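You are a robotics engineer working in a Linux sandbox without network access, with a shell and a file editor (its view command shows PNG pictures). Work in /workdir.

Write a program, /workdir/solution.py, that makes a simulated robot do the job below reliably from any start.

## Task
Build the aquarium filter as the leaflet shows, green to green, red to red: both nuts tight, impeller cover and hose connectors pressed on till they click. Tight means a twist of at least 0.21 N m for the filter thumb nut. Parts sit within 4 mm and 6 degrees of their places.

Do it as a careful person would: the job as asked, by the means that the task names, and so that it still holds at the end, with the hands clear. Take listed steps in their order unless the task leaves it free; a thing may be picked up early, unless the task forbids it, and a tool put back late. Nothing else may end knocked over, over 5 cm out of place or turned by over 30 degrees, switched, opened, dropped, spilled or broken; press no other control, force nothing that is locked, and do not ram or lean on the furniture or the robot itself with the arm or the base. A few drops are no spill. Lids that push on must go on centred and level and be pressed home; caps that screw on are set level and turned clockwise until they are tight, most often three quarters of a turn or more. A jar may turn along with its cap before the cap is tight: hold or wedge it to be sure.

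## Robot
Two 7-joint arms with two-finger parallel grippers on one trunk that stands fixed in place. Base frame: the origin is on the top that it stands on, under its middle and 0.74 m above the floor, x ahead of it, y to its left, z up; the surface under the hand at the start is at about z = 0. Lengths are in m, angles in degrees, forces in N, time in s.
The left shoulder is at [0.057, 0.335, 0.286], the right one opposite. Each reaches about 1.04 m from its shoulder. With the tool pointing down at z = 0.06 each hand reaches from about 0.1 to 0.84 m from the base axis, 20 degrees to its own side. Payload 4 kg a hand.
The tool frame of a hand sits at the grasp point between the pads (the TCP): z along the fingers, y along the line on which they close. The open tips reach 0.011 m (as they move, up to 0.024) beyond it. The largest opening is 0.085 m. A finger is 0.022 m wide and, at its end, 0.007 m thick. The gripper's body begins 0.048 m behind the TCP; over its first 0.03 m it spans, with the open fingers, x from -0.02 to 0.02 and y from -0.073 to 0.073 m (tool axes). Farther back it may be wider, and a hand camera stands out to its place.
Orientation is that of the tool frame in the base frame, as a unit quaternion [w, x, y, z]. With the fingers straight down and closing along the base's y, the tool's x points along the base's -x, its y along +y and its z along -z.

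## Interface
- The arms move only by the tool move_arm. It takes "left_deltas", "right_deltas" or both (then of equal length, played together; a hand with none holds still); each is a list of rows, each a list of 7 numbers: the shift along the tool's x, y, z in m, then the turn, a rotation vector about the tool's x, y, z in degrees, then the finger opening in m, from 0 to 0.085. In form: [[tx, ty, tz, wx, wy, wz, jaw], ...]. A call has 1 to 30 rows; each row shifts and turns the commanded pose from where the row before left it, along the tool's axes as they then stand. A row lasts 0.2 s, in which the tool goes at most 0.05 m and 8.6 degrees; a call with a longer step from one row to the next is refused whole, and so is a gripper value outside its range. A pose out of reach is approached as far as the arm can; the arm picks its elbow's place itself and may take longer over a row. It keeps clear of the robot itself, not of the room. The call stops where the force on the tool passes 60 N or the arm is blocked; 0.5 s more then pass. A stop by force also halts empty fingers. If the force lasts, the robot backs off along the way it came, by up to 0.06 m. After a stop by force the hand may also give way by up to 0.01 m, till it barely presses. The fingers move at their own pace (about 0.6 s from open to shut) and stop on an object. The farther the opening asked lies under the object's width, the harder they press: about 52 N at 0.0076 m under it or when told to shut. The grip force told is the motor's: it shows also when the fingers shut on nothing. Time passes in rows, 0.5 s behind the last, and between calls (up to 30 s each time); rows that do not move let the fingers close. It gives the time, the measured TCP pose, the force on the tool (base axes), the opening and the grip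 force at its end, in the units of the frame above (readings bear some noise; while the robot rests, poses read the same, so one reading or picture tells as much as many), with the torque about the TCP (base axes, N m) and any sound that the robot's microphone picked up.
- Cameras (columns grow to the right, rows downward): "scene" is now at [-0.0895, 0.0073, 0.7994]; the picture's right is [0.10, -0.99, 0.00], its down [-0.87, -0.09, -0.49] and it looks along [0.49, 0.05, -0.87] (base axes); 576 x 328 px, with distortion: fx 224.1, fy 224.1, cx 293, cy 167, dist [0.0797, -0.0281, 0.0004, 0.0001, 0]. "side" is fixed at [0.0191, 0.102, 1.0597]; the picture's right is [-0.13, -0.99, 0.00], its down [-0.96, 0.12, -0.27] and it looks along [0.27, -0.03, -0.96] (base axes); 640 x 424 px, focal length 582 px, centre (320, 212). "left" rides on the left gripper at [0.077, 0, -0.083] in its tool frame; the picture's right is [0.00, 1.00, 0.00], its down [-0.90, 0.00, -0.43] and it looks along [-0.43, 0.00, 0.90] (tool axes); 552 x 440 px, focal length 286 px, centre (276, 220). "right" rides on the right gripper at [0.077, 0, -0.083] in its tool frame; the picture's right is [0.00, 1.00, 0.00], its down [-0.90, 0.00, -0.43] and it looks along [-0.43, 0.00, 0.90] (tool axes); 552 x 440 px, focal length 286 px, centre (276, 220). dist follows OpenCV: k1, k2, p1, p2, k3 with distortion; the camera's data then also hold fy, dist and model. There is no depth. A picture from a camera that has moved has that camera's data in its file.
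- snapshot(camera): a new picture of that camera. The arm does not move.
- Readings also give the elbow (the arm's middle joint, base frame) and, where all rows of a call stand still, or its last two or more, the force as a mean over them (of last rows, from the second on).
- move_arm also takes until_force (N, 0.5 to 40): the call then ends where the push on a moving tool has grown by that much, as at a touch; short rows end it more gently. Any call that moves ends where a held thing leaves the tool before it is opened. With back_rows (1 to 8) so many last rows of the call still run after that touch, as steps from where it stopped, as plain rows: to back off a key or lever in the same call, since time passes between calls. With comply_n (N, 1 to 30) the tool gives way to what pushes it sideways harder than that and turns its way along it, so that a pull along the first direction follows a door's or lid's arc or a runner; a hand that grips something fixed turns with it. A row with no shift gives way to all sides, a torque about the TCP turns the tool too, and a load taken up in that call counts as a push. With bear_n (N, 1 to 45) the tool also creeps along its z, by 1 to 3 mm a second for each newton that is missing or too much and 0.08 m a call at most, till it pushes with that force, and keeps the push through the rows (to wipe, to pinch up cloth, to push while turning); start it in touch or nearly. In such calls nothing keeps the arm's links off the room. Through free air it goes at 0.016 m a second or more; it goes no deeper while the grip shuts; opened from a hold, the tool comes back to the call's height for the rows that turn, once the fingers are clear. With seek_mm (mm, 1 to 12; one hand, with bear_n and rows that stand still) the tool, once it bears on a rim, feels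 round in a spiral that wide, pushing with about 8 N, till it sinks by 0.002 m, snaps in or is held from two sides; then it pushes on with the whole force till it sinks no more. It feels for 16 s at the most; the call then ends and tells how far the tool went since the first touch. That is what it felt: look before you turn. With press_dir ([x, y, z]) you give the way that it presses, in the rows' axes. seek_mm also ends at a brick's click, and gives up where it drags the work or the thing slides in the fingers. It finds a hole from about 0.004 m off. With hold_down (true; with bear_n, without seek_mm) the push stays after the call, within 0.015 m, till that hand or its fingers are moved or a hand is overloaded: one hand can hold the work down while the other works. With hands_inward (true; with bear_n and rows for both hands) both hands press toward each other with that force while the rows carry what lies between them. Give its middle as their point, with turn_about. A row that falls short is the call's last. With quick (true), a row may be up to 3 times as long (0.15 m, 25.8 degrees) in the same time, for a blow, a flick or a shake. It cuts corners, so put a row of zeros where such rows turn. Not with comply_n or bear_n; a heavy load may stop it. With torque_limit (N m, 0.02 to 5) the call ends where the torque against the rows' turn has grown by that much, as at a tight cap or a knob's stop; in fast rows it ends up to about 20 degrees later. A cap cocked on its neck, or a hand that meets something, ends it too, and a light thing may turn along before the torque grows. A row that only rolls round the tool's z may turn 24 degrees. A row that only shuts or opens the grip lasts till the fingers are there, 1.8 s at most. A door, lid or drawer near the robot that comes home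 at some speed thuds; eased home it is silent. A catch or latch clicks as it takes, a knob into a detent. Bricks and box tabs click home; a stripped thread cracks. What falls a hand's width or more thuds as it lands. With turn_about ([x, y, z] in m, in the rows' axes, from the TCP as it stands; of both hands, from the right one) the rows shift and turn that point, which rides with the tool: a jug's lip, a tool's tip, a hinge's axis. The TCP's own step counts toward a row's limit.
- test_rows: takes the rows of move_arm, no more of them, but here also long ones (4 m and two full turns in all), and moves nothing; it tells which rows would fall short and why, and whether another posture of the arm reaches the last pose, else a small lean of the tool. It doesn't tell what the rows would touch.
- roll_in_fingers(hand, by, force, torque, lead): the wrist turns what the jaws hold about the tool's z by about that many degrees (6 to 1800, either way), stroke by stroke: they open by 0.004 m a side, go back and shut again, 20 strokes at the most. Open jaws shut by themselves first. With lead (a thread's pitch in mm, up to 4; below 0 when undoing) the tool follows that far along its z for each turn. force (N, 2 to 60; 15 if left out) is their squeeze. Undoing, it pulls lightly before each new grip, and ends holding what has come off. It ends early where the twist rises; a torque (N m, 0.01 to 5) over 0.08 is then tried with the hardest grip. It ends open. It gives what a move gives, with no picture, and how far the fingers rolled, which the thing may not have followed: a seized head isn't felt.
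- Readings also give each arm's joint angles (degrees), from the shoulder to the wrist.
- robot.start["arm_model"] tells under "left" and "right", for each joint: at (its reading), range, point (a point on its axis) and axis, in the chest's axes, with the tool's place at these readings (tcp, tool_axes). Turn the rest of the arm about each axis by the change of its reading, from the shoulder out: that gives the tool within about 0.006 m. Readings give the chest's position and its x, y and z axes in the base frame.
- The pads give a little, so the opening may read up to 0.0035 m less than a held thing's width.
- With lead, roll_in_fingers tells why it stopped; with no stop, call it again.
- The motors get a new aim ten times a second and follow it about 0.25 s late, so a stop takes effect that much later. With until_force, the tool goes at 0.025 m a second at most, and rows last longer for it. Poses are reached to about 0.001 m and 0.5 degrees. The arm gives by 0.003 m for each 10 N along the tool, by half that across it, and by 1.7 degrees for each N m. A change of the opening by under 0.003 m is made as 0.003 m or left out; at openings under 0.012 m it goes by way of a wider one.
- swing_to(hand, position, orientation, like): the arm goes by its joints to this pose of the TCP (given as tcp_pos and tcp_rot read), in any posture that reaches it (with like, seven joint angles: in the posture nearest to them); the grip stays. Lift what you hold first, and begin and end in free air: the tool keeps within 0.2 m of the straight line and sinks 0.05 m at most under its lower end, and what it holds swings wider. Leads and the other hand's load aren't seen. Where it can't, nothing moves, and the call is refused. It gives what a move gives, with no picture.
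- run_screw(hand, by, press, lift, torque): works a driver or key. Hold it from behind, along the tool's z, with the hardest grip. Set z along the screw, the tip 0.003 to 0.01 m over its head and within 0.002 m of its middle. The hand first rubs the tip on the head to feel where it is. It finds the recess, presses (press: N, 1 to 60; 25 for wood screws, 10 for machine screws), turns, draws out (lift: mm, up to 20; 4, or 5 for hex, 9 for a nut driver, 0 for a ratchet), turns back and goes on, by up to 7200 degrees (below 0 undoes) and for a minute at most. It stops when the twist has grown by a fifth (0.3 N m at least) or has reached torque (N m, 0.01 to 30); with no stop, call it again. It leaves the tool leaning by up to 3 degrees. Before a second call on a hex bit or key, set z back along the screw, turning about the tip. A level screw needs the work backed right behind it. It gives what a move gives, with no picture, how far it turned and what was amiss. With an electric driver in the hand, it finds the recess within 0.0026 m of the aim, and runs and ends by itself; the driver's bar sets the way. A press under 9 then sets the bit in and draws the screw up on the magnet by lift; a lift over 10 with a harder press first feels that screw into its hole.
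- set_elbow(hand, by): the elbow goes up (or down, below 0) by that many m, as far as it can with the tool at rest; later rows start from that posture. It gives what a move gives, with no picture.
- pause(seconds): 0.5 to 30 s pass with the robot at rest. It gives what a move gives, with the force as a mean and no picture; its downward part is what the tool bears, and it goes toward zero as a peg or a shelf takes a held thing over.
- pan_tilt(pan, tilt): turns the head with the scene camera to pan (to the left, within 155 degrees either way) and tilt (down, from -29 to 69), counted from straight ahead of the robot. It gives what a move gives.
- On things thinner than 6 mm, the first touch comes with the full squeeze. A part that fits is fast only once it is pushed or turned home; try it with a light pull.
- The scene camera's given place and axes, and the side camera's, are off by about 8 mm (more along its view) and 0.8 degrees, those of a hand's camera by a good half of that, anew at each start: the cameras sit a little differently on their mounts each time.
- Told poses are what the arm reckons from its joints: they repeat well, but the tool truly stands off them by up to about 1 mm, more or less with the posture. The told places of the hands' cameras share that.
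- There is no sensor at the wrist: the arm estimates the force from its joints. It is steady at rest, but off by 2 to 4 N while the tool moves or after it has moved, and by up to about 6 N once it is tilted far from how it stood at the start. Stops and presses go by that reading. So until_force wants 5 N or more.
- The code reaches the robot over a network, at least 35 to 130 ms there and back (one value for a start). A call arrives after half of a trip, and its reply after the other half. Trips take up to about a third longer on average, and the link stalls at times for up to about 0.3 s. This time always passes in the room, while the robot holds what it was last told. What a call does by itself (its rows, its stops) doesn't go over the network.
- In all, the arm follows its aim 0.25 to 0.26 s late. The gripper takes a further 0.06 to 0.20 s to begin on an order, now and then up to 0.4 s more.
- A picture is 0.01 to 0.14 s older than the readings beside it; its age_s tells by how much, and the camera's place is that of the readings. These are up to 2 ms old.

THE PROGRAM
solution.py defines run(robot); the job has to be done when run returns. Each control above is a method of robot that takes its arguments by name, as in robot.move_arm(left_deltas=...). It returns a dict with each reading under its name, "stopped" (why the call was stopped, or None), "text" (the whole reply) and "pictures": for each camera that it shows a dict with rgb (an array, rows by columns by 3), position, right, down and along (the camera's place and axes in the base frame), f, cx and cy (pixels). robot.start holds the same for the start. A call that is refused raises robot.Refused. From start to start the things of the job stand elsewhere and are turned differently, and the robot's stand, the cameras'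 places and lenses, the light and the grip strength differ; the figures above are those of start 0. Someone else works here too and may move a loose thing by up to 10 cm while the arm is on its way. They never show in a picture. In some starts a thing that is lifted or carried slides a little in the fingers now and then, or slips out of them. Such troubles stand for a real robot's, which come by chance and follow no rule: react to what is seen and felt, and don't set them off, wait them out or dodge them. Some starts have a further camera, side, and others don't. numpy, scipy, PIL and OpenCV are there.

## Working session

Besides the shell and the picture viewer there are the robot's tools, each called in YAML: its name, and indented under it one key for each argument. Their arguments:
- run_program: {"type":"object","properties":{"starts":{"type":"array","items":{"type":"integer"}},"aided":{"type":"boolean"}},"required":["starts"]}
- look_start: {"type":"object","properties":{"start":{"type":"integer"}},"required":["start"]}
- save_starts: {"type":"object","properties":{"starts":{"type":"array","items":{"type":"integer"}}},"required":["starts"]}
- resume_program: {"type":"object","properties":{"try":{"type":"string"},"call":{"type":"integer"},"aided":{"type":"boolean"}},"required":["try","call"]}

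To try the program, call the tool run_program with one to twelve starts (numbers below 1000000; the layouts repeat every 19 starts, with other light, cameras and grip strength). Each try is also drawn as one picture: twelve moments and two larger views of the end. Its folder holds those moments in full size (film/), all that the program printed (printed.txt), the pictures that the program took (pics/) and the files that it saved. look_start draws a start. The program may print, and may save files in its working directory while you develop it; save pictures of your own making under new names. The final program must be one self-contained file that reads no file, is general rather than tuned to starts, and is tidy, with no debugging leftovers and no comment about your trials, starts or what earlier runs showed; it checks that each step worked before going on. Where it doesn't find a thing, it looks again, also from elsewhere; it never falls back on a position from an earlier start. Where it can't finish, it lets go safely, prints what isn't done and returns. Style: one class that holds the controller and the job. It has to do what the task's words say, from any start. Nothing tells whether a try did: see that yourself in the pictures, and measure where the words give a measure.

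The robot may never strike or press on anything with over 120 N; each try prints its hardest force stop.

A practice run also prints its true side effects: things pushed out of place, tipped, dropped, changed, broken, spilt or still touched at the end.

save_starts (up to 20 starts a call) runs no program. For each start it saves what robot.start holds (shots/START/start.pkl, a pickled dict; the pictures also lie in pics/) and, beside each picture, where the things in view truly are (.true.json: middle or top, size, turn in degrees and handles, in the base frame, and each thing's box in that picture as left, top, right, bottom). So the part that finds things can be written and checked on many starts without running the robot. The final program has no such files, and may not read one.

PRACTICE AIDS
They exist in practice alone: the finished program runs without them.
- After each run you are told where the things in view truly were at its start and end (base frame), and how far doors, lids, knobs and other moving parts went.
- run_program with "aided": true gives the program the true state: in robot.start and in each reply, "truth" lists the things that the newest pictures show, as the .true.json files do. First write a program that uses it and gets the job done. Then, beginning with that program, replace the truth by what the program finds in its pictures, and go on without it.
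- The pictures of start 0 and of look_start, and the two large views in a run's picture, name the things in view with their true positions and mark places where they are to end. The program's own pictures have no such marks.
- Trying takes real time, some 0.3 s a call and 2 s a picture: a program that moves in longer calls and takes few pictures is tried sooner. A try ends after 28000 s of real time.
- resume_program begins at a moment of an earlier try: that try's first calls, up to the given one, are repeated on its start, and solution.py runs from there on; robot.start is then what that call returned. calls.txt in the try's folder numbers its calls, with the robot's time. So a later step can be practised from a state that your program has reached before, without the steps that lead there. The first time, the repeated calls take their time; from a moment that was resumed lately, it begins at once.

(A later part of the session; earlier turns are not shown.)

```bash
cd /workdir && cat src/f_*.py
```

```text
# ---------------------------------------------------------------- the parts and their places

def grips(width, tip, squeeze, leans, yaws=(0,), fits=True, base=LEVEL, drop=0):
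    """Ways to hold a part, each with the tool's pose in the part's frame.

    The fingers close on the width, by squeeze more than that, and reach down to the height tip over the base (all in
    mm). They lean about the line on which they close. With a grip that fits, the part can go into the filter,
    though it may have to drop the last mm of its way.
    """
    made = []
    for yaw, lean in itertools.product(yaws, sorted({sign * lean for lean in leans for sign in (1, -1)})):
        corner = BITE * abs(math.cos(math.radians(lean))) + 11 * MM * abs(math.sin(math.radians(lean)))
        pinch = base @ turn(Z, yaw) @ pose(z=tip * MM + corner) @ turn(Y, lean)
        made.append(Record(frame=pinch @ pose(z=fingertip(width * MM) - BITE) @ DOWN, width=width * MM,
                           squeeze=squeeze * MM, lean=abs(lean), fits=fits, drop=drop * MM, rough=False))
    return made


def rough_grips(part, depth):
    """Grips from all round on so much of a part's top, however it lies. It may shift in them, so they only serve to move it."""
    made = []
    for yaw in range(0, 180, 15):
        points = carry(turn(Z, -yaw) @ part.frame, part.sort.skin)
        points = points[points[:, 2] > points[:, 2].max() - depth]
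        low, high = points.min(0), points.max(0)
        base = inverse(part.frame) @ turn(Z, yaw) @ pose(*(low + high)[:2] / 2, low[2])
        width = round((high - low)[1] / MM)
        if width * MM < OPEN - 0.008:
            made += grips(width, 3, width, (0, 15, 30, 45, 60), (0, 180), False, base)
    return [Record(**{**vars(grip), 'rough': True}) for grip in made]


def overturned(middle):
    return pose(z=2 * middle[2]) @ turn(Y, 180)


def kind(form, colours, marks=(), tilts=(LEVEL,), yaws=(0,), holds=(), entry=0):
    """A sort of part: how it looks, how it can lie, and how it is held.

    Marks are colours with the shapes that show them. Turned by the yaws it looks the same, and a plain box does so
    upside down too. Entry is how far (mm) over its seat it first meets the filter.
    """
    rim = np.concatenate([outline(solid, 0.002)[:, 0] for solid in form.solids])
    middle, upright = (rim.min(0) + rim.max(0)) / 2, [turn(Z, yaw) for yaw in yaws]
    twins = upright + [twin @ overturned(middle) for twin in upright if len(form.solids) == 1]
    rests = [pose(*-carry(tilt, middle)[:2], -carry(tilt, rim)[:, 2].min()) @ tilt for tilt in tilts]
    marks = [Record(colours=shown, form=mark, skin=skin(mark)) for shown, mark in ((colours, form), *marks)]
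    return Record(form=form, skin=skin(form), middle=middle, size=np.linalg.norm((rim - middle), axis=1).max(),
                  colours=colours, marks=marks, rests=rests, upright=upright, twins=twins, round=len(yaws) > 2,
                  grips=holds, entry=entry * MM)


def with_part(sort, part, seat):
    """The filter's kind once a part sits in it."""
    added = [Record(**{**vars(solid), 'frame': seat @ solid.frame}) for solid in part.form.solids]
    return kind(shape(*sort.form.solids, *added, step=3), sort.colours | part.colours)


def medium(form, colours, thickness, tip, squeeze):
    return kind(form, colours, tilts=(LEVEL, turn(Y, 90), turn(X, 90)), yaws=(0, 180), entry=90,
                holds=grips(78.7, tip, squeeze, (0, 15, 30, 45)) + grips(78.7, 60, squeeze, (60, 90), fits=False)
                + grips(thickness, 65, min(squeeze, 10), (0, 30, 45, 60, 90), [90], False))


def lid_grips():
    """The lid would hide the case from a camera that leans over it, so such grips only serve to move it."""
    holds = grips(43, 38, 7, (0, 15, 30, 45), (90, 270))
    for grip in holds:
        grip.fits = grip.frame[2, 0] < 0.01
    return holds


def connector(colours, mark):
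    by_barbs, by_socket = grips(15, 23.8, 10, [0]), grips(23.6, 1.5, 4, (20, 40, 50, 60, 80, 100, 120), fits=False)
    by_ends = grips(48, -6, 4, (0, 15), (90, 270), False, pose(z=24 * MM) @ turn(Y, 90))
    return kind(CONNECTOR, colours, [(mark, CONNECTOR)], [turn(Y, tilt) for tilt in (0, 101, 180)], ALL_ROUND,
                by_barbs + by_socket + by_ends, 10.5)


ALL_ROUND = range(0, 360, 30)
TUMBLING = (20, 35, 45, 55, 75, 90, 105, 120, 135)
KINDS = {
    'case': kind(CASE, PALE | DARK,
                 holds=[grip for y in (-43, 43) for grip in grips(4, 52, 4, (0, 20), (0, 180), False, pose(-25 * MM, y * MM))]),
    'lid': kind(LID, DARK | RED | GREEN, [(RED, shape(drum((36, 38), 16, 58))), (GREEN, shape(drum((36, 38), 16, -58)))],
                (LEVEL, turn(X, 90), turn(X, -90)), holds=lid_grips(), entry=50),
    'carbon cartridge': medium(CARBON, ORANGE, 30.4, 70, 3),
    'blue foam': medium(FOAM, BLUE, 38.8, 66, 20),
    'black foam': medium(FOAM, DARK, 38.8, 66, 20),
    'stand': kind(STAND, TEAL | PALE | DARK, [(TEAL, shape(block((5, 65), 48, (0, 5))))]),
    'grid': kind(GRID, PALE | DARK, tilts=(LEVEL, turn(Y, 90)), yaws=(0, 180), entry=64,
                 holds=grips(80, 70, 3, (0, 15, 30, 45)) + grips(80, 70, 3, [30], drop=12)
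                 + grips(80, 50, 3, (60, 90), fits=False)),
    'cover': kind(COVER, PALE, tilts=[turn(Y, tilt) for tilt in (0, 90, 138, 180)], yaws=ALL_ROUND, entry=9,
                  holds=grips(16, 21.5, 6, [0]) + grips(44, 1.5, 4, TUMBLING, fits=False)),
    'nut': kind(NUT, PALE, tilts=[turn(Y, tilt) for tilt in (0, 90, 180)], yaws=ALL_ROUND, entry=14,
                holds=grips(27, 4, 4, [0]) + grips(27, 1.5, 4, TUMBLING, fits=False)),
    'impeller': kind(IMPELLER, YELLOW | DARK, [(YELLOW, shape(drum((28, 43), 12)))],
                     [turn(Y, tilt) for tilt in (0, 76, 180)], range(0, 360, 60),
                     grips(26, 36, 2.5, [0], drop=2) + grips(28, 20, 5, TUMBLING, fits=False)
                     + grips(14, 1.5, 4, (75, 90, 105), fits=False), entry=36),
    'red connector': connector(RED | ORANGE, RED),
    'green connector': connector(GREEN, GREEN),
}
STAND_SLOTS = [pose(x * MM, 0, 5 * MM) for x in (-50, -5, 5, 50)]
LEAFLET = [('impeller', 71, 32.5), ('cover', 71, 60.5), ('grid', 1.4, 6), ('grid', -52.3, 6), ('carbon cartridge', 24, 6),
           ('blue foam', -25.4, 6), ('black foam', -77.7, 6), ('lid', 0, 70), ('nut', 110, 106), ('nut', -110, 106),
           ('red connector', 58, 106.7), ('green connector', -58, 106.7)]


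def near_by(sort, frame, views, shift):
    """Fits a standing part that should be within the shift of a pose, but may have been pushed farther."""
    close = match(sort, frame, views, play(sort, frame, shift, 0.0006))
    starts = [pose(*0.012 * np.array(step)) @ frame for step in itertools.product((-1, 0, 1), repeat=2)]
    rough = max((match(sort, start, views, play(sort, start, 0.005), 24) for start in starts), key=lambda found: found.worth)
    far = match(sort, rough.frame, views, play(sort, rough.frame, 0.001, 0.0006))
    return far if far.worth > close.worth + 0.05 and far.count > 0.8 * close.count else close


def squeezed(foam, hold, gap):
    """The kind of a foam while it is held between fingers this far apart."""
    half = np.where(np.abs(hold[1, :3]) > 0.7, gap / 2, FOAM.halves[0]) / MM - 0.3
    return Record(**{**vars(foam), 'form': shape(block(*half, pose(*foam.middle)), step=3)})


def in_fingers(load, views, slides, swivels):
    """Fits a held part, starting from downward slides and from swivels between the fingers; small changes are preferred.

    One picture hardly shows depth, so the part is taken not to slide sideways.
    """
    sorts, tool = [load.part.sort], views[0].tool
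    if load.part.sort.form is FOAM:
        sorts = [squeezed(load.part.sort, load.hold, views[0].gap + more * MM) for more in (0, -1.2, 1.2)]
    pinch = pose(z=fingertip(load.grip.width) - BITE)
    before, down = inverse(pinch) @ load.hold, -tool[2, :3]
    doubt = block_diag([0.002 * down, 0.0002 * Y, 0.0001 * np.cross(down, Y)], *np.radians([0.3, 2.5, 0.5]))

    def fitted(sort, slide, swivel):
        start = pose(*slide * down) @ turn(Y, swivel) @ before
        found = fit(sort.form, tool @ pinch @ start, views, doubt @ adjoint(inverse(start)).T, 14)
        change = twist_of(inverse(tool @ pinch) @ found.frame @ inverse(before))
        found.slide, found.swivel, found.fill = change[:3] @ down, math.degrees(change[4]), fill(sort, found.frame, views)
        found.worth = (found.score + (found.fill - halo(sort, found.frame, views)) / 3
                       - 3 * abs(found.slide) - abs(found.swivel) / 250)
        return found

    best = max(itertools.starmap(fitted, itertools.product(sorts[:1], slides, swivels)), key=lambda found: found.worth)
    return max((fitted(sort, best.slide, best.swivel) for sort in sorts), key=lambda found: found.worth)


def seat_fits(sort, seat, views):
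    """Fits of a part at all heights at which it can stick over its seat."""
    starts = [raised(seat, height) for height in np.arange(0, sort.entry + 0.008, 0.005)]
    return [match(sort, start, views, play(sort, start, 0.0004 if sort.round else 0.001, 0.0012), 8) for start in starts]


def in_seat(sort, seat, views):
    """The best fit of a part in or over its seat; the seat itself is preferred."""
    fits = seat_fits(sort, seat, views)
    for found in fits:
        found.worth -= 0.1 * (found.frame[2, 3] > seat[2, 3] + 0.003)
    return best_of(fits)


def on_floor(sort, case, views):
    """Looks on the floor of the case for a small part of the case's own colour, by its edges alone."""
    starts = [case @ pose(x * MM, y * MM, FLOOR) @ turn(Z, yaw) @ rest for x in range(-75, 20, 15) for y in (-12, 0, 12)
              for rest in sort.rests for yaw in range(0, 360, 45 if abs(rest[2, 2]) < 0.9 else 360)]
    fits = (match(sort, start, views, play(sort, start, 0.005), 10) for start in starts)
    return best_of(found for found in fits if found.score > 0.55 and found.count > 90)


def raised(frame, height):
    return pose(z=height) @ frame


def backed(tool, height):
    """A tool pose raised so that fingers on either side of a part slide off it, however they slant."""
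    up = Z - tool[2, 1] * tool[:3, 1]
    return pose(*min(height, 0.05) * up[:2] / max(up[2], 0.5), height) @ tool


def at_height(frame, height):
    return raised(frame, height - frame[2, 3])


def beads(points, radius):
    """Balls (x, y, z, radius) strung closely along a line through the points."""
    string = np.concatenate([np.linspace(a, b, 2 + int(np.linalg.norm(np.subtract(b, a)) / 0.02))
                             for a, b in itertools.pairwise(points)])
    return np.c_[string, np.full(len(string), radius)]


def balls_on(part):
    return np.pad(carry(part.frame, part.sort.skin), ((0, 0), (0, 1)))


def apart(part, other):
    return cdist(balls_on(part), balls_on(other)).min()


def mast(pan):
    """Balls that fill the mast: its foot, the plate on that, and the leaning pole, which turn with the head."""
    plate, pole = carry(turn(Z, pan), [[(-0.11, 0, 0.1), (0.055, 0, 0.1)], [(0, 0, 0.1), (-0.12, 0, 0.8)]])
    return np.r_[beads([0 * Z, 0.04 * Z], 0.058), beads([0.05 * Z, 0.08 * Z], 0.04), beads(plate, 0.028), beads(pole, 0.025)]


def clearance(form, frames, balls):
    """How far the shape keeps from the balls, at each of its poses."""
    if not len(frames):
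        return np.zeros(0)
    swept = np.concatenate([carry(frame, form.corners) for frame in frames])
    for axis in (1, 0, 2):
        nearest = np.clip(balls[:, axis], swept[:, axis].min(), swept[:, axis].max())
        balls = balls[abs(balls[:, axis] - nearest) < balls[:, 3] + 0.04]
    low, high, gaps = form.corners.min(0), form.corners.max(0), []
    for frame in frames:
        local = carry(inverse(frame), balls[:, :3])
        near = (np.maximum(low - local, local - high).max(1) - balls[:, 3]) < 0.04
        gaps.append((distance(form, local[near]) - balls[near, 3]).min(initial=0.04))
    return np.array(gaps)


def map_cells(points):
    """Rows and columns of the table's map under the points."""
    cells = np.clip((points[..., :2] - MAP_CORNER) / CELL, 0, np.subtract(MAP_SIZE, 1)).astype(int)
    return cells[..., 1], cells[..., 0]


def relief(balls, berth):
    """Map of how high the balls reach within a berth round each cell."""
    tops = np.zeros(MAP_SIZE[::-1], np.float32)
    np.maximum.at(tops, map_cells(balls), balls[:, 2] + balls[:, 3])
    return cv2.dilate(tops, cv2.getStructuringElement(cv2.MORPH_ELLIPSE, (2 * round(berth / CELL) + 1,) * 2))


def arc(start, goal, bulge, yaw):
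    """Poses at height zero on a bulging way from one pose to another, turning by the yaw about the vertical."""
    way = (goal - start)[:2, 3]
    aside = bulge * np.array([-way[1], way[0]]) / (np.linalg.norm(way) + 1e-9)
    facing = pose(rotation=start[:3, :3])
    tipping = twist_of(inverse(turn(Z, yaw) @ facing) @ pose(rotation=goal[:3, :3]))
    count = int(np.clip(max((np.linalg.norm(way) + abs(bulge)) / 0.022, gap_between(start, goal)[1] / 7, abs(yaw) / 7), 2, 26))
    return [pose(*start[:2, 3] + share * way + 4 * share * (1 - share) * aside) @ turn(Z, share * yaw) @ facing
            @ nudge(share * tipping) for share in np.linspace(0, 1, count + 1)]


def lowest(form, frame):
    return carry(frame, form.corners)[:, 2].min()


def repeats(visits, hand, goal):
    """How many of the visits brought this hand to much the same pose."""
    return sum(other == hand and np.less(gap_between(goal, earlier), (0.03, 25)).all() for other, earlier in visits)


def points_down(tool, slant=0.25):
    """Whether a tool pose reaches down steeply enough, with its fingers closing along a line of this slant at most."""
    return tool[2, 2] < -0.42 and abs(tool[2, 1]) < slant
```

```bash
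cd /workdir && cat src/g_*.py
```

```text
# ---------------------------------------------------------------- the robot and its job

class FilterBuilder:
    """Drives the two arms and builds the filter. A setback raises RuntimeError, and the step is tried again."""

    def __init__(self, robot):
        self.robot, self.reading = robot, robot.start
        self.chains = {hand: arm_chain(robot.start['arm_model'][hand], robot.start['chest position']) for hand in HANDS}
        self.aims = {hand: self.tool(hand) for hand in HANDS}
        self.jaw = {hand: OPEN for hand in HANDS}
        self.cameras = {}
        self.hand, self.load = 'right', None
        self.parts = [Record(name=name, sort=sort, frame=None, seat=None, lost=True, vague=False, fast=False, rolled=0)
                      for name, sort in KINDS.items() for _ in range(2 if name in ('grid', 'nut') else 1)]
        self.filter, self.slid, self.setback = self.parts[0], False, None
        self.clutter = np.zeros((0, 4))
        self.table, self.spots = np.ones(MAP_SIZE[::-1], bool), np.zeros((0, 2))
        self.arms = {hand: np.r_[self.pedestals(), self.parked_arm(OTHER[hand])] for hand in HANDS}
        self.tried, self.barred, self.shunned, self.searches = [], [], [], 0

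    # ------------------------------------------------------------ controller

    @staticmethod
    def expect(condition, trouble):
        if not condition:
            raise RuntimeError(trouble)

    def call(self, control, **arguments):
        self.reading = getattr(self.robot, control)(**arguments)
        if self.load and self.load.part.name in SNAP_ON:
            self.load.part.fast |= any(word in str(self.reading.get('heard')) for word in ('snap', 'click'))
        return self.reading['stopped']

    def tool(self, hand=None):
        hand = hand or self.hand
        w, x, y, z = self.reading[hand + '_tcp_rot']
        return pose(*self.reading[hand + '_tcp_pos'], Rotation.from_quat([x, y, z, w]).as_matrix())

    def joints(self, hand):
        return np.array(self.reading[hand + '_joint angles'])

    def felt(self, name):
        return self.reading[f'{self.hand}_{name}']

    @property
    def aim(self):
        """The commanded pose of the working hand, which the rows of its next call start from."""
        return self.aims[self.hand]

    @property
    def held(self):
        """The load, if it is in the working hand."""
        return self.load if self.load and self.load.hand == self.hand else None

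    def follow(self, goal):
        shift, turned = gap_between(goal, self.tool())
        self.aims[self.hand] = goal if shift < 0.0025 and turned < 1.2 else self.tool()

    def glide(self, goal, pace=0.035, via=(), **options):
        """Moves the tool straight to the goal, by the pace (m) a row at most; tells why it stopped short, if it did."""
        start, rows = self.aim, []
        for here, there in itertools.pairwise([start, *via, goal]):
            shift, turned = gap_between(here, there)
            rows += rows_between(here, there, max(1, math.ceil(max(shift / pace, turned / 7.5) - 1e-6)), self.jaw[self.hand])
        for first in range(0, len(rows), 30):
            stopped = self.call('move_arm', **{self.hand + '_deltas': rows[first:first + 30]}, **options)
            if 'left the tool' in str(stopped) and self.grasps() and not via:
                self.aims[self.hand] = self.tool()
                return self.glide(goal, pace, **options)
            if stopped:
                twist, got = twist_of(inverse(start) @ goal), (inverse(start) @ self.tool())[:3, 3]
                goal = start @ nudge(twist * (got @ twist[:3]) / (twist[:3] @ twist[:3] + 1e-12))
                break
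        self.follow(goal)
        return stopped

    def can_pass(self, poses):
        """Whether the arm can lead the tool through the poses from where it is."""
        rows = [rows_between(here, there, 1, self.jaw[self.hand])[0] for here, there in itertools.pairwise([self.aim, *poses])]
        return 'short' not in self.robot.test_rows(**{self.hand + '_deltas': rows})['text']

    def arrive(self, goal):
        """Checks that the hand got to the goal. Where it falls short, it does not go again."""
        if gap_between(goal, self.tool())[0] > 0.004:
            self.barred += self.tried[-1:]
            raise RuntimeError('the hand fell short')

    def move(self, goal, pace=0.035):
        """Moves all the way, and downward with care. After a press the arm's aim lies under the tool, hence the second go."""
        guard = {'until_force': 12} if goal[2, 3] < self.aim[2, 3] - 0.005 else {}
        for _ in range(2):
            stopped = self.glide(goal, pace, **guard)
            self.expect(not stopped, stopped)
            if gap_between(goal, self.tool())[0] < 0.004:
                break
        self.arrive(goal)

    def feel(self, goal, pace, force):
        """Moves till the push has grown by the force; tells whether it met something."""
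        stopped = self.glide(goal, pace, until_force=force)
        self.expect('left the tool' not in str(stopped), stopped)
        if not stopped:
            self.arrive(goal)
        return bool(stopped)

    def push_line(self):
        """The way to push so as to press straight down: inward, as the arm bows outward under the load."""
        return -(turn(Z, heading(self.aim[:3, 3] - self.chains[self.hand].points[0])) @ turn(Y, BOWING))[:3, 2]

    def bear(self, force, way, shift=(0, 0), **options):
        """Pushes with a force for a while, after a level shift."""
        jaw = self.jaw[self.hand]
        rows = rows_between(self.aim, pose(*shift) @ self.aim, 1, jaw) + rows_between(LEVEL, LEVEL, 4, jaw)
        along = (way @ self.aim[:3, :3]).tolist()
        self.call('move_arm', **{self.hand + '_deltas': rows}, bear_n=force, press_dir=along, **options)
        self.aims[self.hand] = self.tool()

    def ease(self):
        """Takes back a push that the arm still keeps up."""
        for _ in range(3):
            if self.felt('wrist_force')[2] > 5:
                self.glide(pose(*-GIVE * self.felt('wrist_force')[2] * self.push_line()) @ self.aim)

    def set_jaw(self, gap):
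        self.jaw[self.hand] = float(np.clip(gap, 0, OPEN))
        self.glide(self.aim)

    def grasps(self):
        return self.felt('finger_force') > 1.5 and self.felt('finger_gap') > 0.002

    def swing(self, joints, splits):
        """Swings to a posture, halving a refused way so many times at most; tells whether the arm got there."""
        goal = forward(self.chains[self.hand], joints)[0]
        x, y, z, w = Rotation.from_matrix(goal[:3, :3]).as_quat().tolist()
        try:
            stopped = self.call('swing_to', hand=self.hand, position=goal[:3, 3].tolist(), orientation=[w, x, y, z],
                                like=joints.tolist())
        except self.robot.Refused:
            halfway = (self.joints(self.hand) + joints) / 2
            return splits > 0 and self.swing(halfway, splits - 1) and self.swing(joints, splits - 1)
        self.follow(goal)
        self.expect(not stopped, stopped)
        return True

    # ------------------------------------------------------------ keeping clear

    def mast(self):
        return mast(self.reading['head pan, tilt'][0])

    def pedestals(self):
        return np.concatenate([beads([chain.points[0] * (1, 1, 0), chain.points[1]], ARM_RADIUS)
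                               for chain in self.chains.values()])

    def parked_arm(self, hand):
        joints, room = postures(self.chains[hand], [PARKING[hand]])
        tool, places = forward(self.chains[hand], joints[0, room[0].argmax()])
        return np.r_[beads([*places[1::2], tool[:3, 3]], ARM_RADIUS), [[*places[1], SHOULDER_RADIUS]]]

    def body(self, hand):
        """Balls that fill the robot's frame and the other arm where it is parked."""
        return np.r_[self.mast(), self.arms[hand]]

    def standing(self, but=None):
        """The parts whose places are known, save the one in the hand."""
        return [part for part in self.parts if not part.lost and part is not but and not (self.load and part is self.load.part)]

    def things(self, but=None):
        """Balls that stand for all that is on the table; the filter counts even while it is out of sight."""
        parts = self.standing(but)
        if self.filter.lost and self.filter.frame is not None:
            parts.append(self.filter)
        return np.concatenate([self.clutter, *map(balls_on, parts)])

    def obstacles(self, but=None):
        """Balls that stand for all that is on the table, the robot's fixed parts included."""
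        return np.r_[self.things(but), self.mast(), self.pedestals()]

    def stances(self, hand, goals, rise):
        """For each goal and posture, the joint angles so far over it and how awkward it is to go down from there."""
        joints, room = postures(self.chains[hand], [raised(goal, height) for goal in goals for height in (0, rise)])
        links = forward(self.chains[hand], joints)[1][..., 3:6:2, :]
        forearm = np.linspace(links[..., 0, :], links[..., 1, :], 5)
        body = self.body(hand)
        body = body[np.linalg.norm(body[:, :2] - self.chains[hand].points[0, :2], axis=1) > 0.02]
        spare = (cdist(forearm.reshape(-1, 3), body[:, :3]) - body[:, 3]).min(1).reshape(forearm.shape[:-1]).min(0)
        cost = (np.where(room > 3, np.maximum(25 - room, 0) / 10, np.inf) + np.abs(ELBOW_SWINGS) / 60
                + np.abs(joints[..., [0, 2, 6]]).sum(-1) / 400 + np.maximum(0.11 - spare, 0) * 60)
        return joints[1::2], cost.reshape(len(goals), 2, -1).max(1)

    def easiest(self, hand, goals, gap, but=None, rise=0.17):
        """Cost and number of the tool pose that is easiest to go down to with this opening."""
        numbers = [k for k, goal in enumerate(goals) if points_down(goal, 0.58) and not repeats(self.barred, hand, goal)]
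        best = (np.inf, None)
        if numbers:
            costs = self.stances(hand, [goals[k] for k in numbers], rise)[1].min(1)
            costs += [4 * repeats(self.tried, hand, goals[k]) ** 2 + 12 * abs(goals[k][2, 1]) for k in numbers]
            whole, balls = gripper(gap, True), np.r_[self.things(but), self.body(hand)]
            for cost, k in sorted(zip(costs, numbers)):
                if cost + 1 < best[0] and lowest(whole, goals[k]) > 0:
                    room = clearance(whole, [backed(goals[k], share * rise) for share in (0, 0.12, 0.3, 0.6, 1)], balls).min()
                    if room > 0.0007:
                        best = min(best, (cost + 0.02 / min(room, 0.02), k))
        return best

    def travel(self, hand, goal):
        """Gets the other arm out of the way and brings the hand straight over the goal."""
        self.park(OTHER[hand])
        self.hand = hand
        self.tried.append((hand, goal))
        self.cross(goal)

    def park(self, hand):
        if gap_between(self.tool(hand), PARKING[hand])[0] > 0.02:
            self.hand = hand
            self.cross(PARKING[hand])

    def swept(self):
        """The shapes that move with the working hand, each with its pose on the tool."""
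        load = [(self.load.part.sort.form, self.load.hold)] if self.held else []
        return [(gripper(self.jaw[self.hand], True), LEVEL), *load]

    def keeps_off_robot(self, path):
        """Whether hand and load keep clear of the robot on a way, or at least as clear as at its ends."""
        rooms = (clearance(form, path @ hold, self.body(self.hand)) for form, hold in self.swept())
        return all(room.min() > min(0.02, room[0], room[-1]) - MM for room in rooms)

    def passes(self, joints):
        """Whether a swing to a posture keeps hand and load off the table, all that stands on it, and the robot."""
        path, balls = forward(self.chains[self.hand], np.linspace(self.joints(self.hand), joints, 30))[0], self.things()
        return all(min(lowest(form, frame) for frame in path @ hold) > 0.07
                   and clearance(form, path @ hold, balls[balls[:, 2] > 0.04]).min() > 0.03
                   for form, hold in self.swept()) and self.keeps_off_robot(path)

    def vault(self, goal, splits=0):
        """Rises and swings over the goal, in the easiest posture that a clear way leads to; tells whether one did."""
        for height in TRAVEL_HEIGHT + np.arange(5) * 0.04:
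            if self.aim[2, 3] < height - 0.002:
                stopped = self.glide(at_height(self.aim, height))
                self.expect(not stopped, stopped)
            (ends,), (cost,) = self.stances(self.hand, [goal], max(0, height - goal[2, 3]))
            cost = cost + np.abs(ends - self.joints(self.hand)).sum(1) / 600
            for k in np.argsort(cost)[:min(4, np.isfinite(cost).sum())]:
                if self.passes(ends[k]) and self.swing(ends[k], splits):
                    return True
        return False

    def routes(self, goal):
        """Ways to a pose straight over the goal that follow the heights of what stands below, the lowest and shortest first.

        Loose parts get a wide berth, as someone may have moved them since they were seen.
        """
        loose = [balls_on(part) for part in self.standing(self.filter) if part.sort.grips]
        tops = np.maximum(relief(self.things(), 0.028), relief(np.concatenate([np.zeros((0, 4)), *loose]), 0.1))
        tops += 0.02 if self.held and self.held.sure else 0.08
        points = np.concatenate([carry(hold, np.r_[form.corners, skin(form, 0.015)]) for form, hold in self.swept()])
        least = (heading(goal[:3, 1]) - heading(self.aim[:3, 1]) + 180) % 360 - 180
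        yaws, routes = [yaw for yaw in (least - 360, least, least + 360) if abs(yaw) < 330], []
        for yaw, bulge in itertools.product(yaws, (0, 0.08, -0.08, 0.2, -0.2, 0.35, -0.35)):
            flat = arc(self.aim, goal, bulge, yaw)
            if min(frame[0, 3] for frame in flat) < min(0.15, self.aim[0, 3], goal[0, 3]) - 0.02:
                continue
            swept = np.array([carry(frame, points) for frame in flat])
            heights = ndimage.maximum_filter1d((tops[map_cells(swept)] - swept[..., 2]).max(1), 3)
            heights[-1] = max(heights[-1], goal[2, 3])
            for floor in (0, TRAVEL_HEIGHT):
                route = np.array([raised(frame, max(height, floor)) for frame, height in zip(flat, heights)])
                places = np.array([self.aim, *route, goal])[:, :3, 3]
                steps = np.linalg.norm(np.diff(places, axis=0), axis=1)
                routes.append((steps @ (0.05 + (places[1:, 2] + places[:-1, 2]) / 2) + abs(yaw) / 1e4, route))
        return [route for _, route in sorted(routes, key=lambda pair: pair[0])]

    def convey(self, goal):
        """Glides over the goal by the best route that keeps off the robot and that the arm can go; tells whether one did."""
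        for route in self.routes(goal):
            if self.keeps_off_robot(route) and self.can_pass([*route, goal]):
                stopped = self.glide(route[-1], 0.025, list(route[:-1]))
                self.expect(not stopped, stopped)
                return gap_between(route[-1], self.tool())[0] < 0.01
        return False

    def reaches(self, goal):
        """Takes the hand over the goal if one move can. A load is kept low."""
        first, second = (self.convey, self.vault) if self.held else (self.vault, self.convey)
        return first(goal) or second(goal) or self.vault(goal, 2)

    def cross(self, goal):
        """Brings the hand straight over the goal, by way of the open room ahead of where it starts and ends if need be."""
        def ahead(frame):
            return pose(0.35 - frame[0, 3]) @ at_height(frame, max(frame[2, 3], TRAVEL_HEIGHT))

        arrived = (self.reaches(goal) or self.convey(ahead(self.aim)) and self.reaches(goal)
                   or self.reaches(ahead(goal)) and self.reaches(goal))
        self.expect(arrived, f'the {self.hand} hand finds no way')
```

```bash
cd /workdir && cat src/h_*.py src/z_*.py
```

```text
    # ------------------------------------------------------------ seeing

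    def snap(self):
        """A picture from the working hand's camera at rest."""
        self.call('pause', seconds=0.5)
        picture = self.robot.snapshot(camera=self.hand)['pictures'][self.hand]
        axes = Rotation.from_matrix(np.transpose([picture['right'], picture['down'], picture['along']])).as_matrix()
        arms = [beads(forward(self.chains[hand], self.joints(hand))[1][1:6], 0.05) for hand in HANDS]
        return Record(hand=self.hand, image=picture['rgb'].astype(np.float32), told=pose(*picture['position'], axes),
                      focal=picture['f'], centre=np.array([picture['cx'], picture['cy']]) - 0.5, tool=self.tool(),
                      gap=self.felt('finger_gap'), body=np.concatenate([self.mast(), self.pedestals(), *arms]))

    def calibrate(self, views):
        """Finds how a camera sits on its hand: by the open fingers, which stand still in its pictures, and by the room."""
        told = pose(*np.mean([(inverse(view.tool) @ view.told)[:3, 3] for view in views], 0), MOUNT[:3, :3])
        blend = Record(image=np.mean([view.image for view in views], 0), frame=MOUNT, focal=views[0].focal,
                       centre=views[0].centre, hiders=[])
        freedom = MOUNT_DOUBT @ adjoint(MOUNT).T
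        rough = [fit(PADS, pose(*MOUNT[:3, 2] * along), [blend], freedom, 40) for along in np.arange(-0.021, 0.022, 0.007)]
        pads = max((fit(PADS, found.frame, [blend], 0.4 * freedom, 8) for found in rough), key=lambda found: found.score)
        return Record(told=told, true=trued(inverse(pads.frame) @ MOUNT, told, views),
                      balance=table_balance([view.image for view in views]))

    def develop(self, view):
        """Gives a picture its true pose and its colours."""
        camera = self.cameras[view.hand]
        view.tool = view.told @ inverse(camera.told)
        view.frame = view.tool @ camera.true
        view.colours = view.wiped = colours_in(view.image * camera.balance)
        view.hiders = [(gripper(view.gap), view.tool)]
        if self.load and self.load.hand == view.hand:
            self.load.part.frame = view.tool @ self.load.hold
        return view

    def look(self):
        return self.develop(self.snap())

    def sight(self, view, part):
        """The view with all other parts as things that may hide this one."""
        others = [(other.sort.form, other.frame) for other in self.parts if other is not part and not other.lost]
        return [Record(**{**vars(view), 'hiders': view.hiders + others})]

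    def overview(self, view):
        """Prepares a view for a search by taking the robot and its load out of it."""
        if self.load and self.load.hand == view.hand:
            view.hiders.append((self.load.part.sort.form, view.tool @ self.load.hold))
        for form, frame in view.hiders:
            view.colours[grown(silhouette(view, form, frame), 3)] = 0
        blank_out(view, view.body)
        view.wiped, view.usual = view.colours.copy(), np.zeros_like(view.colours)
        return view

    def tour(self, hand, goals, enough=None):
        """Pictures from those of the tool poses that the hand can get to."""
        views = []
        for goal in goals:
            if len(views) != enough and self.easiest(hand, [goal], OPEN, rise=max(0, TRAVEL_HEIGHT - goal[2, 3]))[0] < 10:
                try:
                    self.travel(hand, goal)
                    if goal[2, 3] < TRAVEL_HEIGHT and not self.held:
                        self.move(goal)
                except RuntimeError:
                    continue
                views.append(self.snap())
        return views

    def survey(self):
        """Looks over the whole table with both hands, from other places each time."""
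        aside = turn(Z, 137 * self.searches)[:2, 0] * 0.06 * (self.searches > 0)
        views, self.searches = [], self.searches + 1
        for hand, side in (('right', -1), ('left', 1)):
            taken = self.tour(hand, [pose(*aside + (x, side * y), SURVEY_HEIGHT) @ turn(Z, side * yaw) @ DOWN
                                     for x, y, yaw in SURVEY])
            self.expect(len(taken) > 3, f'the {hand} hand cannot look round')
            if hand not in self.cameras:
                self.cameras[hand] = self.calibrate(taken)
            views += [self.overview(self.develop(view)) for view in taken]
        self.take_stock(views, self.clutter[:0])
        if not self.missing():
            self.clutter = leftovers(views)
        if not len(self.spots):
            feet = [chain.points[0] for chain in self.chains.values()] + [part.frame[:3, 3] for part in self.standing()]
            self.table = table_map(views, feet)
            self.spots = table_spots(views, feet, self.table)

    def missing(self):
        """The parts of the filter that were seen and have gone from there."""
        return [part for part in self.parts if part.lost and part.frame is not None and part.sort.grips]

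    def take_stock(self, views, clutter):
        """Checks the parts that the views show well, and hunts off the clutter for those that are missing."""
        for part in self.standing():
            if views_on(part.sort, part.frame, views)[1] > 0.8:
                sights = [self.sight(view, part)[0] for view in views]
                found = match(part.sort, part.frame, sights, play(part.sort, part.frame, 0.002, 0.001), 6)
                part.frame, part.lost = at_height(found.frame, part.frame[2, 3]), not found.there
        for part in self.standing():
            wipe(views, part.sort, part.frame)
        for part in self.parts:
            found = part.lost and self.search(part, views, clutter)
            if found:
                part.frame, part.lost, part.vague = found.frame, False, part.frame is not None
                wipe(views, part.sort, part.frame)

    def search(self, part, views, clutter):
        """Hunts for a part. A loose one that has gone from where it was may have fallen anywhere."""
        places, free = [] if part.frame is None else [part.frame], grown(self.table, 5) & (relief(clutter, CELL) == 0)
        if part.name == 'grid':
            places += [other.frame @ slot for other in self.standing() if other.name == 'stand' for slot in STAND_SLOTS]
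        if part.frame is None and part.seat is None or part.name in ('case', 'stand'):
            return hunt(part.sort, views, places, free)
        seat = None if part.seat is None or self.filter.lost else self.filter.frame @ part.seat
        found = hunt(part.sort, views, places, free, self.obstacles(), seat)
        if not found and part.name == 'cover' and seat is not None:
            return on_floor(part.sort, self.filter.frame, views)
        return found

    def look_round(self, place, level=0.0, heights=(0.32,)):
        """Takes stock from all sides of a place, from the lowest of the heights over its level that the hand can get to."""
        self.searches += 1
        hub = pose(*place[:2], level) @ turn(Z, 30 * self.searches)
        goals = [hub @ turn(Z, yaw) @ pose(0.07 - 0.35 * height + aside, 0, height) @ DOWN
                 for aside in (0, -0.1, 0.1) for height in heights for yaw in (0, 180, 90, 270)]
        views = []
        for hand in (self.hand, OTHER[self.hand]):
            views += [self.overview(self.develop(view)) for view in self.tour(hand, goals, 4 - len(views))]
        if views:
            self.take_stock(views, self.clutter)

    def inspect(self, part):
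        """Makes sure from close by how a part lies that has turned up again."""
        if part.vague and not part.lost and part is not self.filter:
            middle, part.lost = carry(part.frame, part.sort.middle), True
            self.look_round(middle, middle[2], (0.11, 0.2) if part.sort.round else (0.2, 0.3))
        part.vague = False

    def find(self, part):
        """Looks for a lost part where it last was, and then over the whole table."""
        self.inspect(part)
        if part.lost and part.frame is not None:
            self.look_round(part.frame[:3, 3])
            self.inspect(part)
        if part.lost:
            self.survey()
            self.inspect(part)
        self.expect(not part.lost, f'the {part.name} is not to be found')

    def track(self, part, view, shift):
        """Refines the pose of a part that should stand where it was last seen."""
        sights = self.sight(view, part)
        found = near_by(part.sort, part.frame, sights, shift)
        part.lost = not found.there
        self.expect(found.there, f'the {part.name} is not where it was')
        part.frame = at_height(found.frame, part.frame[2, 3])
        if part.name in (*SNAP_ON, 'nut'):
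            other = near_by(part.sort, part.frame @ overturned(part.sort.middle), sights, shift)
            if other.worth > found.worth + 0.08:
                part.frame = other.frame
                raise RuntimeError(f'the {part.name} lies the other way round')

    def check_load(self, view):
        """Finds how the part sits in the fingers, where it may have slid or swivelled.

        Against a ground of its own colour it is faint; if it is then where it was, the hold stays as it is.
        """
        load, sights = self.load, self.sight(view, self.load.part)
        self.expect(self.grasps(), f'the {load.part.name} is out of the fingers')
        found = in_fingers(load, sights, [0], [0])
        if found.score < max(0.55, load.score - 0.08):
            farthest, margin = (0.013, 0.05) if load.part.sort.round else (0.025, 0.1)
            other = in_fingers(load, sights, np.arange(-0.006, farthest, 0.006), range(-32, 33, 8))
            found = other if other.worth > found.worth + margin else found
        if found.score > min(0.45, load.score) or found.fill < 0.6 or abs(found.slide) > 0.002 or abs(found.swivel) > 4:
            load.sure = found.score > 0.36
            self.expect(load.sure, f'the {load.part.name} is askew in the fingers')
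            load.part.frame, load.hold, load.score = found.frame, inverse(view.tool) @ found.frame, found.score
            load.slid += found.slide


def run(robot):
    FilterBuilder(robot).build()
```

```bash
cd /workdir && sed -n 1,280p src/i_job.py
```

```text
    # ------------------------------------------------------------ choosing grips and places

    def picks(self, part, frame, grips_to_try):
        """For each hand and grip, the easiest way to take a part that lies at this pose."""
        ways, level = [], turn(Z, heading(frame[2])) if part.sort.round and abs(frame[2, 2]) < 0.9 else LEVEL
        for hand, grip in itertools.product(HANDS, grips_to_try):
            frames = [frame @ twin for twin in part.sort.twins]
            tools = [frame @ grip.frame] if grip.rough else [twin @ level @ grip.frame for twin in frames]
            tools = [backed(tool, max(0, MM - lowest(gripper(grip.width), tool))) for tool in tools]
            for gap, tight in ((min(OPEN, grip.width + 0.018), 0), (min(OPEN, grip.width + 0.008), 4)):
                cost, k = self.easiest(hand, tools, gap, part)
                if k is not None:
                    cost += tight + grip.lean / 15 * grip.fits + 200 * grip.drop + 0.5 * (hand != self.hand)
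                    ways.append(Record(cost=cost, part=part, hand=hand, grip=grip, gap=gap, twin=part.sort.twins[k],
                                       hold=inverse(tools[k]) @ frames[k], score=0, slid=0, sure=not grip.rough,
                                       entered=False, setbacks=0))
                    break
        return sorted(ways, key=lambda way: way.cost)

    def placing(self, way, frames):
        """Cost and number of the pose at which a held part is easiest to let go."""
        tools = [frame @ inverse(way.hold) for frame in frames]
        return self.easiest(way.hand, tools, min(OPEN, way.grip.width + 0.007), way.part)

    def seating(self, way, seat):
        """Cost of putting a part in with this hold, and its seat turned the easiest way."""
        seats = [seat @ twin for twin in way.part.sort.upright]
        cost, k = self.placing(way, [self.filter.frame @ raised(turned, way.grip.drop or 0.002) for turned in seats])
        return (cost, seats[k]) if way.grip.fits and k is not None else (np.inf, None)

    def direct_way(self, part, frame, seat):
        """The easiest way to take a part so that it can go straight into the filter, if there is one."""
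        ways = self.picks(part, frame, [grip for grip in part.sort.grips if grip.fits])
        costs = [way.cost + self.seating(way, seat)[0] for way in ways]
        return ways[np.argmin(costs)] if np.isfinite(costs).any() else None

    def free_spots(self, part):
        """Places on the table with room round them: the roomiest and nearest first, those close to the robot last."""
        balls = self.obstacles(part)
        room = (cdist(self.spots, balls[::3, :2]) - balls[::3, 3]).min(1) - min(part.sort.size, 0.045)
        worth = (np.minimum(room, 0.08) - 0.1 * np.linalg.norm(self.spots - part.frame[:2, 3], axis=1)
                 + 0.4 * np.minimum(self.spots[:, 0], 0.24))
        chosen = []
        for k in np.argsort(-worth):
            if room[k] > 0.01 and all(np.linalg.norm(self.spots[k] - spot) > 0.05 for spot in chosen + self.shunned):
                chosen.append(self.spots[k])
        return chosen[:25]

    def roomy(self, part, frames):
        """Those of the poses at which a part keeps clear of everything else."""
        rooms = clearance(part.sort.form, frames, self.obstacles(part))
        return [frame for frame, room in zip(frames, rooms) if room > 0.008]

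    def any_place(self):
        """A free pose on the table for the held part, lying as it lay when it was taken."""
        part, held = self.load.part, self.load.taken @ self.load.hold
        lie = pose(*-carry(held, part.sort.middle)[:2], -carry(held, part.sort.skin)[:, 2].min()) @ held
        for spot in self.free_spots(part):
            frames = self.roomy(part, [pose(*spot) @ turn(Z, yaw) @ lie for yaw in ALL_ROUND])
            k = self.placing(self.load, [raised(frame, 0.01) for frame in frames])[1]
            if k is not None:
                return frames[k]
        raise RuntimeError(f'there is no place to set the {part.name} down')

    def stopover(self, ways, seat):
        """One of the ways, and a pose on the table from which the part can go in, or else can be stood up."""
        part, ways = ways[0].part, [way for way in ways if way.cost < ways[0].cost + 7]
        righting = [grip for grip in part.sort.grips if points_down(grip.frame)]

        def laid(way, rest):
            level = turn(Z, 90 - heading(way.hold[1])) if part.sort.round else LEVEL
            tools = [rest @ twin @ level @ inverse(way.hold) for twin in part.sort.twins]
            return [tool @ way.hold for tool in tools if points_down(tool) and lowest(gripper(way.gap, True), tool) > 0][:1]

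        def leads_on(frame):
            ways_up = self.picks(part, frame, righting) if frame[2, 2] < 0.9 else []
            return any(way.cost < 4 and laid(way, LEVEL) for way in ways_up) or self.direct_way(part, frame, seat)

        spots = self.free_spots(part)
        for rest in part.sort.rests[:1 if part.frame[2, 2] > 0.9 else None]:
            lies = [(way, lie) for way in ways for lie in laid(way, rest)][:4]
            for spot, (way, lie) in itertools.product(spots, lies):
                frames = self.roomy(part, [pose(*spot) @ turn(Z, yaw) @ lie for yaw in ALL_ROUND])
                for _ in range(1 if rest[2, 2] > 0.9 else 6):
                    cost, k = self.placing(way, [raised(frame, 0.003) for frame in frames])
                    if cost > 5:
                        break
                    if leads_on(frames[k]):
                        return way, frames[k]
                    del frames[k]
        return None, None

    # ------------------------------------------------------------ taking and leaving

    def grasp(self, way):
        """Goes down to a part by sight and closes on it. For one that lies flat, the fingertips first feel for the table."""
        part, grip = way.part, way.grip
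        part.frame = part.frame @ way.twin

        def goal(height):
            return backed(part.frame @ inverse(way.hold), height)

        self.jaw[way.hand] = way.gap
        self.travel(way.hand, goal(0))
        for height, shift in ((0.07, 0.003), (0.025, 0.0012)):
            self.move(goal(height))
            self.track(part, self.look(), shift)
        self.move(goal(0.022))
        met = self.feel(goal(0), 0.004, 8)
        part.lost = met and gap_between(self.tool(), goal(0))[0] > 0.003
        self.expect(not part.lost, f'the fingers met something over the {part.name}')
        if balls_on(part)[:, 2].max() < 0.01:
            self.feel(raised(self.aim, -0.01), MM, 6)
            way.hold = inverse(self.tool()) @ part.frame
        self.set_jaw(grip.width - grip.squeeze)
        self.load, way.taken = way, self.aim
        self.expect(self.grasps(), f'the fingers missed the {part.name}')

    def pick(self, way):
        """Takes a part and lifts it. One that slides far in the fingers meanwhile is put back."""
        self.grasp(way)
        way.entered = bool(self.glide(raised(self.aim, 0.03), 0.005, until_force=7 if way.part.sort.round else 15))
        self.expect(not way.entered, f'the {way.part.name} does not come up')
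        if way.sure:
            self.check_load(self.look())
        if way.slid > 0.013:
            self.glide(raised(self.aim, way.slid - 0.03), MM, until_force=6)
            self.let_go()
            raise RuntimeError(f'the {way.part.name} slides in the fingers')

    def let_go(self):
        """Opens the fingers just clear of the part and draws them up off it."""
        load, self.load = self.load, None
        load.part.frame = self.tool() @ load.hold
        self.set_jaw(max(self.felt('finger_gap'), load.grip.width) + 0.007)
        self.move(raised(self.aim, 0.03), 0.01)
        self.jaw[self.hand] = OPEN
        self.move(raised(self.aim, 0.03))

    def set_down(self, frame=None):
        """Puts the held part on the table, at a pose or on any free place.

        Where its hold is in doubt, the hand feels its way. Such a part is then looked for, and so is a grid, which may topple.
        """
        load, frame = self.load, self.any_place() if frame is None else frame
        self.shunned.append(frame[:2, 3])
        self.travel(load.hand, frame @ inverse(load.hold))
        if load.sure:
            self.move(raised(frame, 0.04) @ inverse(load.hold))
            self.check_load(self.look())
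            self.move(raised(frame, 0.005) @ inverse(load.hold), 0.01)
        depth = 0.009 if load.sure else lowest(gripper(self.felt('finger_gap')), self.aim) - 0.002
        self.glide(raised(self.aim, -depth), MM if load.sure else 0.003, until_force=6)
        self.let_go()
        load.part.frame, load.part.lost, load.part.vague = frame, not load.sure, load.part.name == 'grid'
        self.find(load.part)

    # ------------------------------------------------------------ putting in

    def over(self, seat, height):
        """Tool pose that holds the part at a height over its seat."""
        return self.filter.frame @ raised(seat, height) @ inverse(self.load.hold)

    def height_over(self, seat):
        return (inverse(self.filter.frame @ seat) @ self.tool() @ self.load.hold)[2, 3]

    def line_up(self, seat):
        """Brings the part close over its seat, going by pictures that show both."""
        entry, planned = self.load.part.sort.entry, self.over(seat, 0)
        self.travel(self.load.hand, planned)
        for height in (0.035, 0.009, 0.009, 0.009, 0.009):
            if gap_between(planned, self.over(seat, 0))[1] > 35:
                break
            self.move(self.over(seat, entry + height))
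            view = self.look()
            self.check_load(view)
            self.track(self.filter, view, 0.002 if height > 0.01 else 0.001)
            shift, turned = gap_between(self.aim, self.over(seat, entry + height))
            if height < 0.01 and shift < 0.0015 and turned < 1.2:
                return self.move(self.over(seat, entry + 0.005))
        raise RuntimeError(f'the {self.load.part.name} does not keep still')

    def lower(self, seat, height, pace, force):
        """Lowers the part to a height over its seat, or till it meets something; tells whether it did."""
        way = self.height_over(seat) - height
        return way > 0 and self.feel(raised(self.aim, -way), pace, force)

    def wriggle(self, depth=0.002):
        """Feels for the way on where the part has caught, till it sinks by the depth; a soft one is taken out instead.

        Dragging swivels most parts in the fingers, so they are set down anew along a spiral, and only the lid is then dragged.
        """
        part, caught, edge = self.load.part, self.aim, self.aim[2, 3]
        self.expect(part.sort.form is not FOAM, f'the {part.name} catches')
        for count in range(2, 50):
            aside = 0.36 * MM * math.sqrt(count) * turn(Z, 137.5 * count)[:2, 0]
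            self.move(pose(*aside) @ at_height(caught, edge + 0.004))
            self.feel(raised(self.aim, -0.01), MM, 5)
            if self.tool()[2, 3] < edge - depth:
                return
            if part.name in SNAP_ON:
                edge = max(edge, self.tool()[2, 3])
        if part.name == 'lid':
            self.move(raised(caught, 0.002))
            self.bear(8, -Z, seek_mm=3.5)
            self.glide(raised(self.aim, -0.004), MM, until_force=5)
        self.expect(self.tool()[2, 3] < edge - depth, f'the {part.name} catches')

    def enter(self, seat):
        """Gets the part past the mouth of its seat."""
        part, self.load.entered = self.load.part, True
        self.lower(seat, part.sort.entry - 0.007, MM, 6)
        short = self.height_over(seat) - (part.sort.entry - 0.003)
        if short > 0:
            self.wriggle(min(0.002, short + MM))
        part.rolled = 0

    def slide_in(self, seat):
        """Lowers a loose part to its seat, or as near to it as the hand can go."""
        part, drop = self.load.part, self.load.grip.drop
        for _ in range(3):
            if self.lower(seat, max(drop, 0.005), 0.003, 9) and self.height_over(seat) > max(drop, 0.005) + 0.003:
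                self.wriggle()
        self.lower(seat, drop or -0.002, 0.0008, 6)
        self.expect(self.height_over(seat) < 0.3 * part.sort.entry, f'the {part.name} sticks')

    def press_home(self, seat):
        """Presses harder and harder, holding the part straight over its seat, till it clicks or is all the way down."""
        part = self.load.part
        self.lower(seat, -0.002, MM, 6)
        axis = self.over(seat, 0)[:2, 3]
        centre = axis + np.clip(self.tool()[:2, 3] - axis, -MM, MM)
        for force in (10, 15, 20, 25, 30, 35, 40, 45, 45):
            if not part.fast:
                self.bear(force, self.push_line(), np.clip(centre - self.tool()[:2, 3], -MM, MM))
        part.fast |= self.height_over(seat) < 0.0015
        self.ease()
        self.expect(part.fast, f'the {part.name} does not click')

    def roll(self, by, torque):
        stopped = self.call('roll_in_fingers', hand=self.hand, by=by, force=15, torque=torque, lead=math.copysign(PITCH, by))
        self.aims[self.hand], self.jaw[self.hand] = self.tool(), self.felt('finger_gap')
        self.load.part.rolled += math.copysign(self.reading['fingers rolled'], by)
        return stopped

    def screw_tight(self, seat):
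        """Keeps the fingers centred on the stud and turns the nut till it is tight. One that binds early is undone."""
        nut, grip = self.load.part, self.load.grip
        self.set_jaw(grip.width + 0.008)
        height, stopped = max(0, self.height_over(seat)), None
        self.load.hold = inverse(grip.frame)
        for _ in range(6):
            nut.frame = self.aim @ self.load.hold
            self.move(self.over(self.standing_in(nut, seat)[1], height * np.clip(1 - nut.rolled / THREAD, 0, 1) + MM))
            if stopped:
                break
            stopped = self.roll(1800, TIGHT)
        twisted = 'torque' in str(stopped)
        nut.fast = twisted and nut.rolled > 0.8 * THREAD
        if not nut.fast:
            while twisted and nut.rolled > -180 and not self.roll(-900, 2 * TIGHT):
                pass
            self.set_jaw(grip.width - grip.squeeze)
            raise RuntimeError('the nut does not run down')

    def standing_in(self, part, seat):
        """How far a part's middle is from its place in the filter, and the seat turned as the part now stands."""
        sits = inverse(self.filter.frame) @ part.frame
        off = carry(sits, part.sort.middle) - carry(seat, part.sort.middle)
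        return off, pose(*seat[:3, 3]) @ turn(Z, heading(sits[:3, 0]))

    def started(self, part, seat):
        """Whether a part that was let go already stands in the mouth of its seat."""
        off = self.standing_in(part, seat)[0]
        return math.hypot(*off[:2]) < 0.005 and off[2] < part.sort.entry - 0.0015 and abs(part.frame[2, 2]) > 0.98

    def confirm(self, part, seat, leeway):
        """Looks whether a loose part sits in its place, by the leeway too high at most."""
        view = self.look()
```

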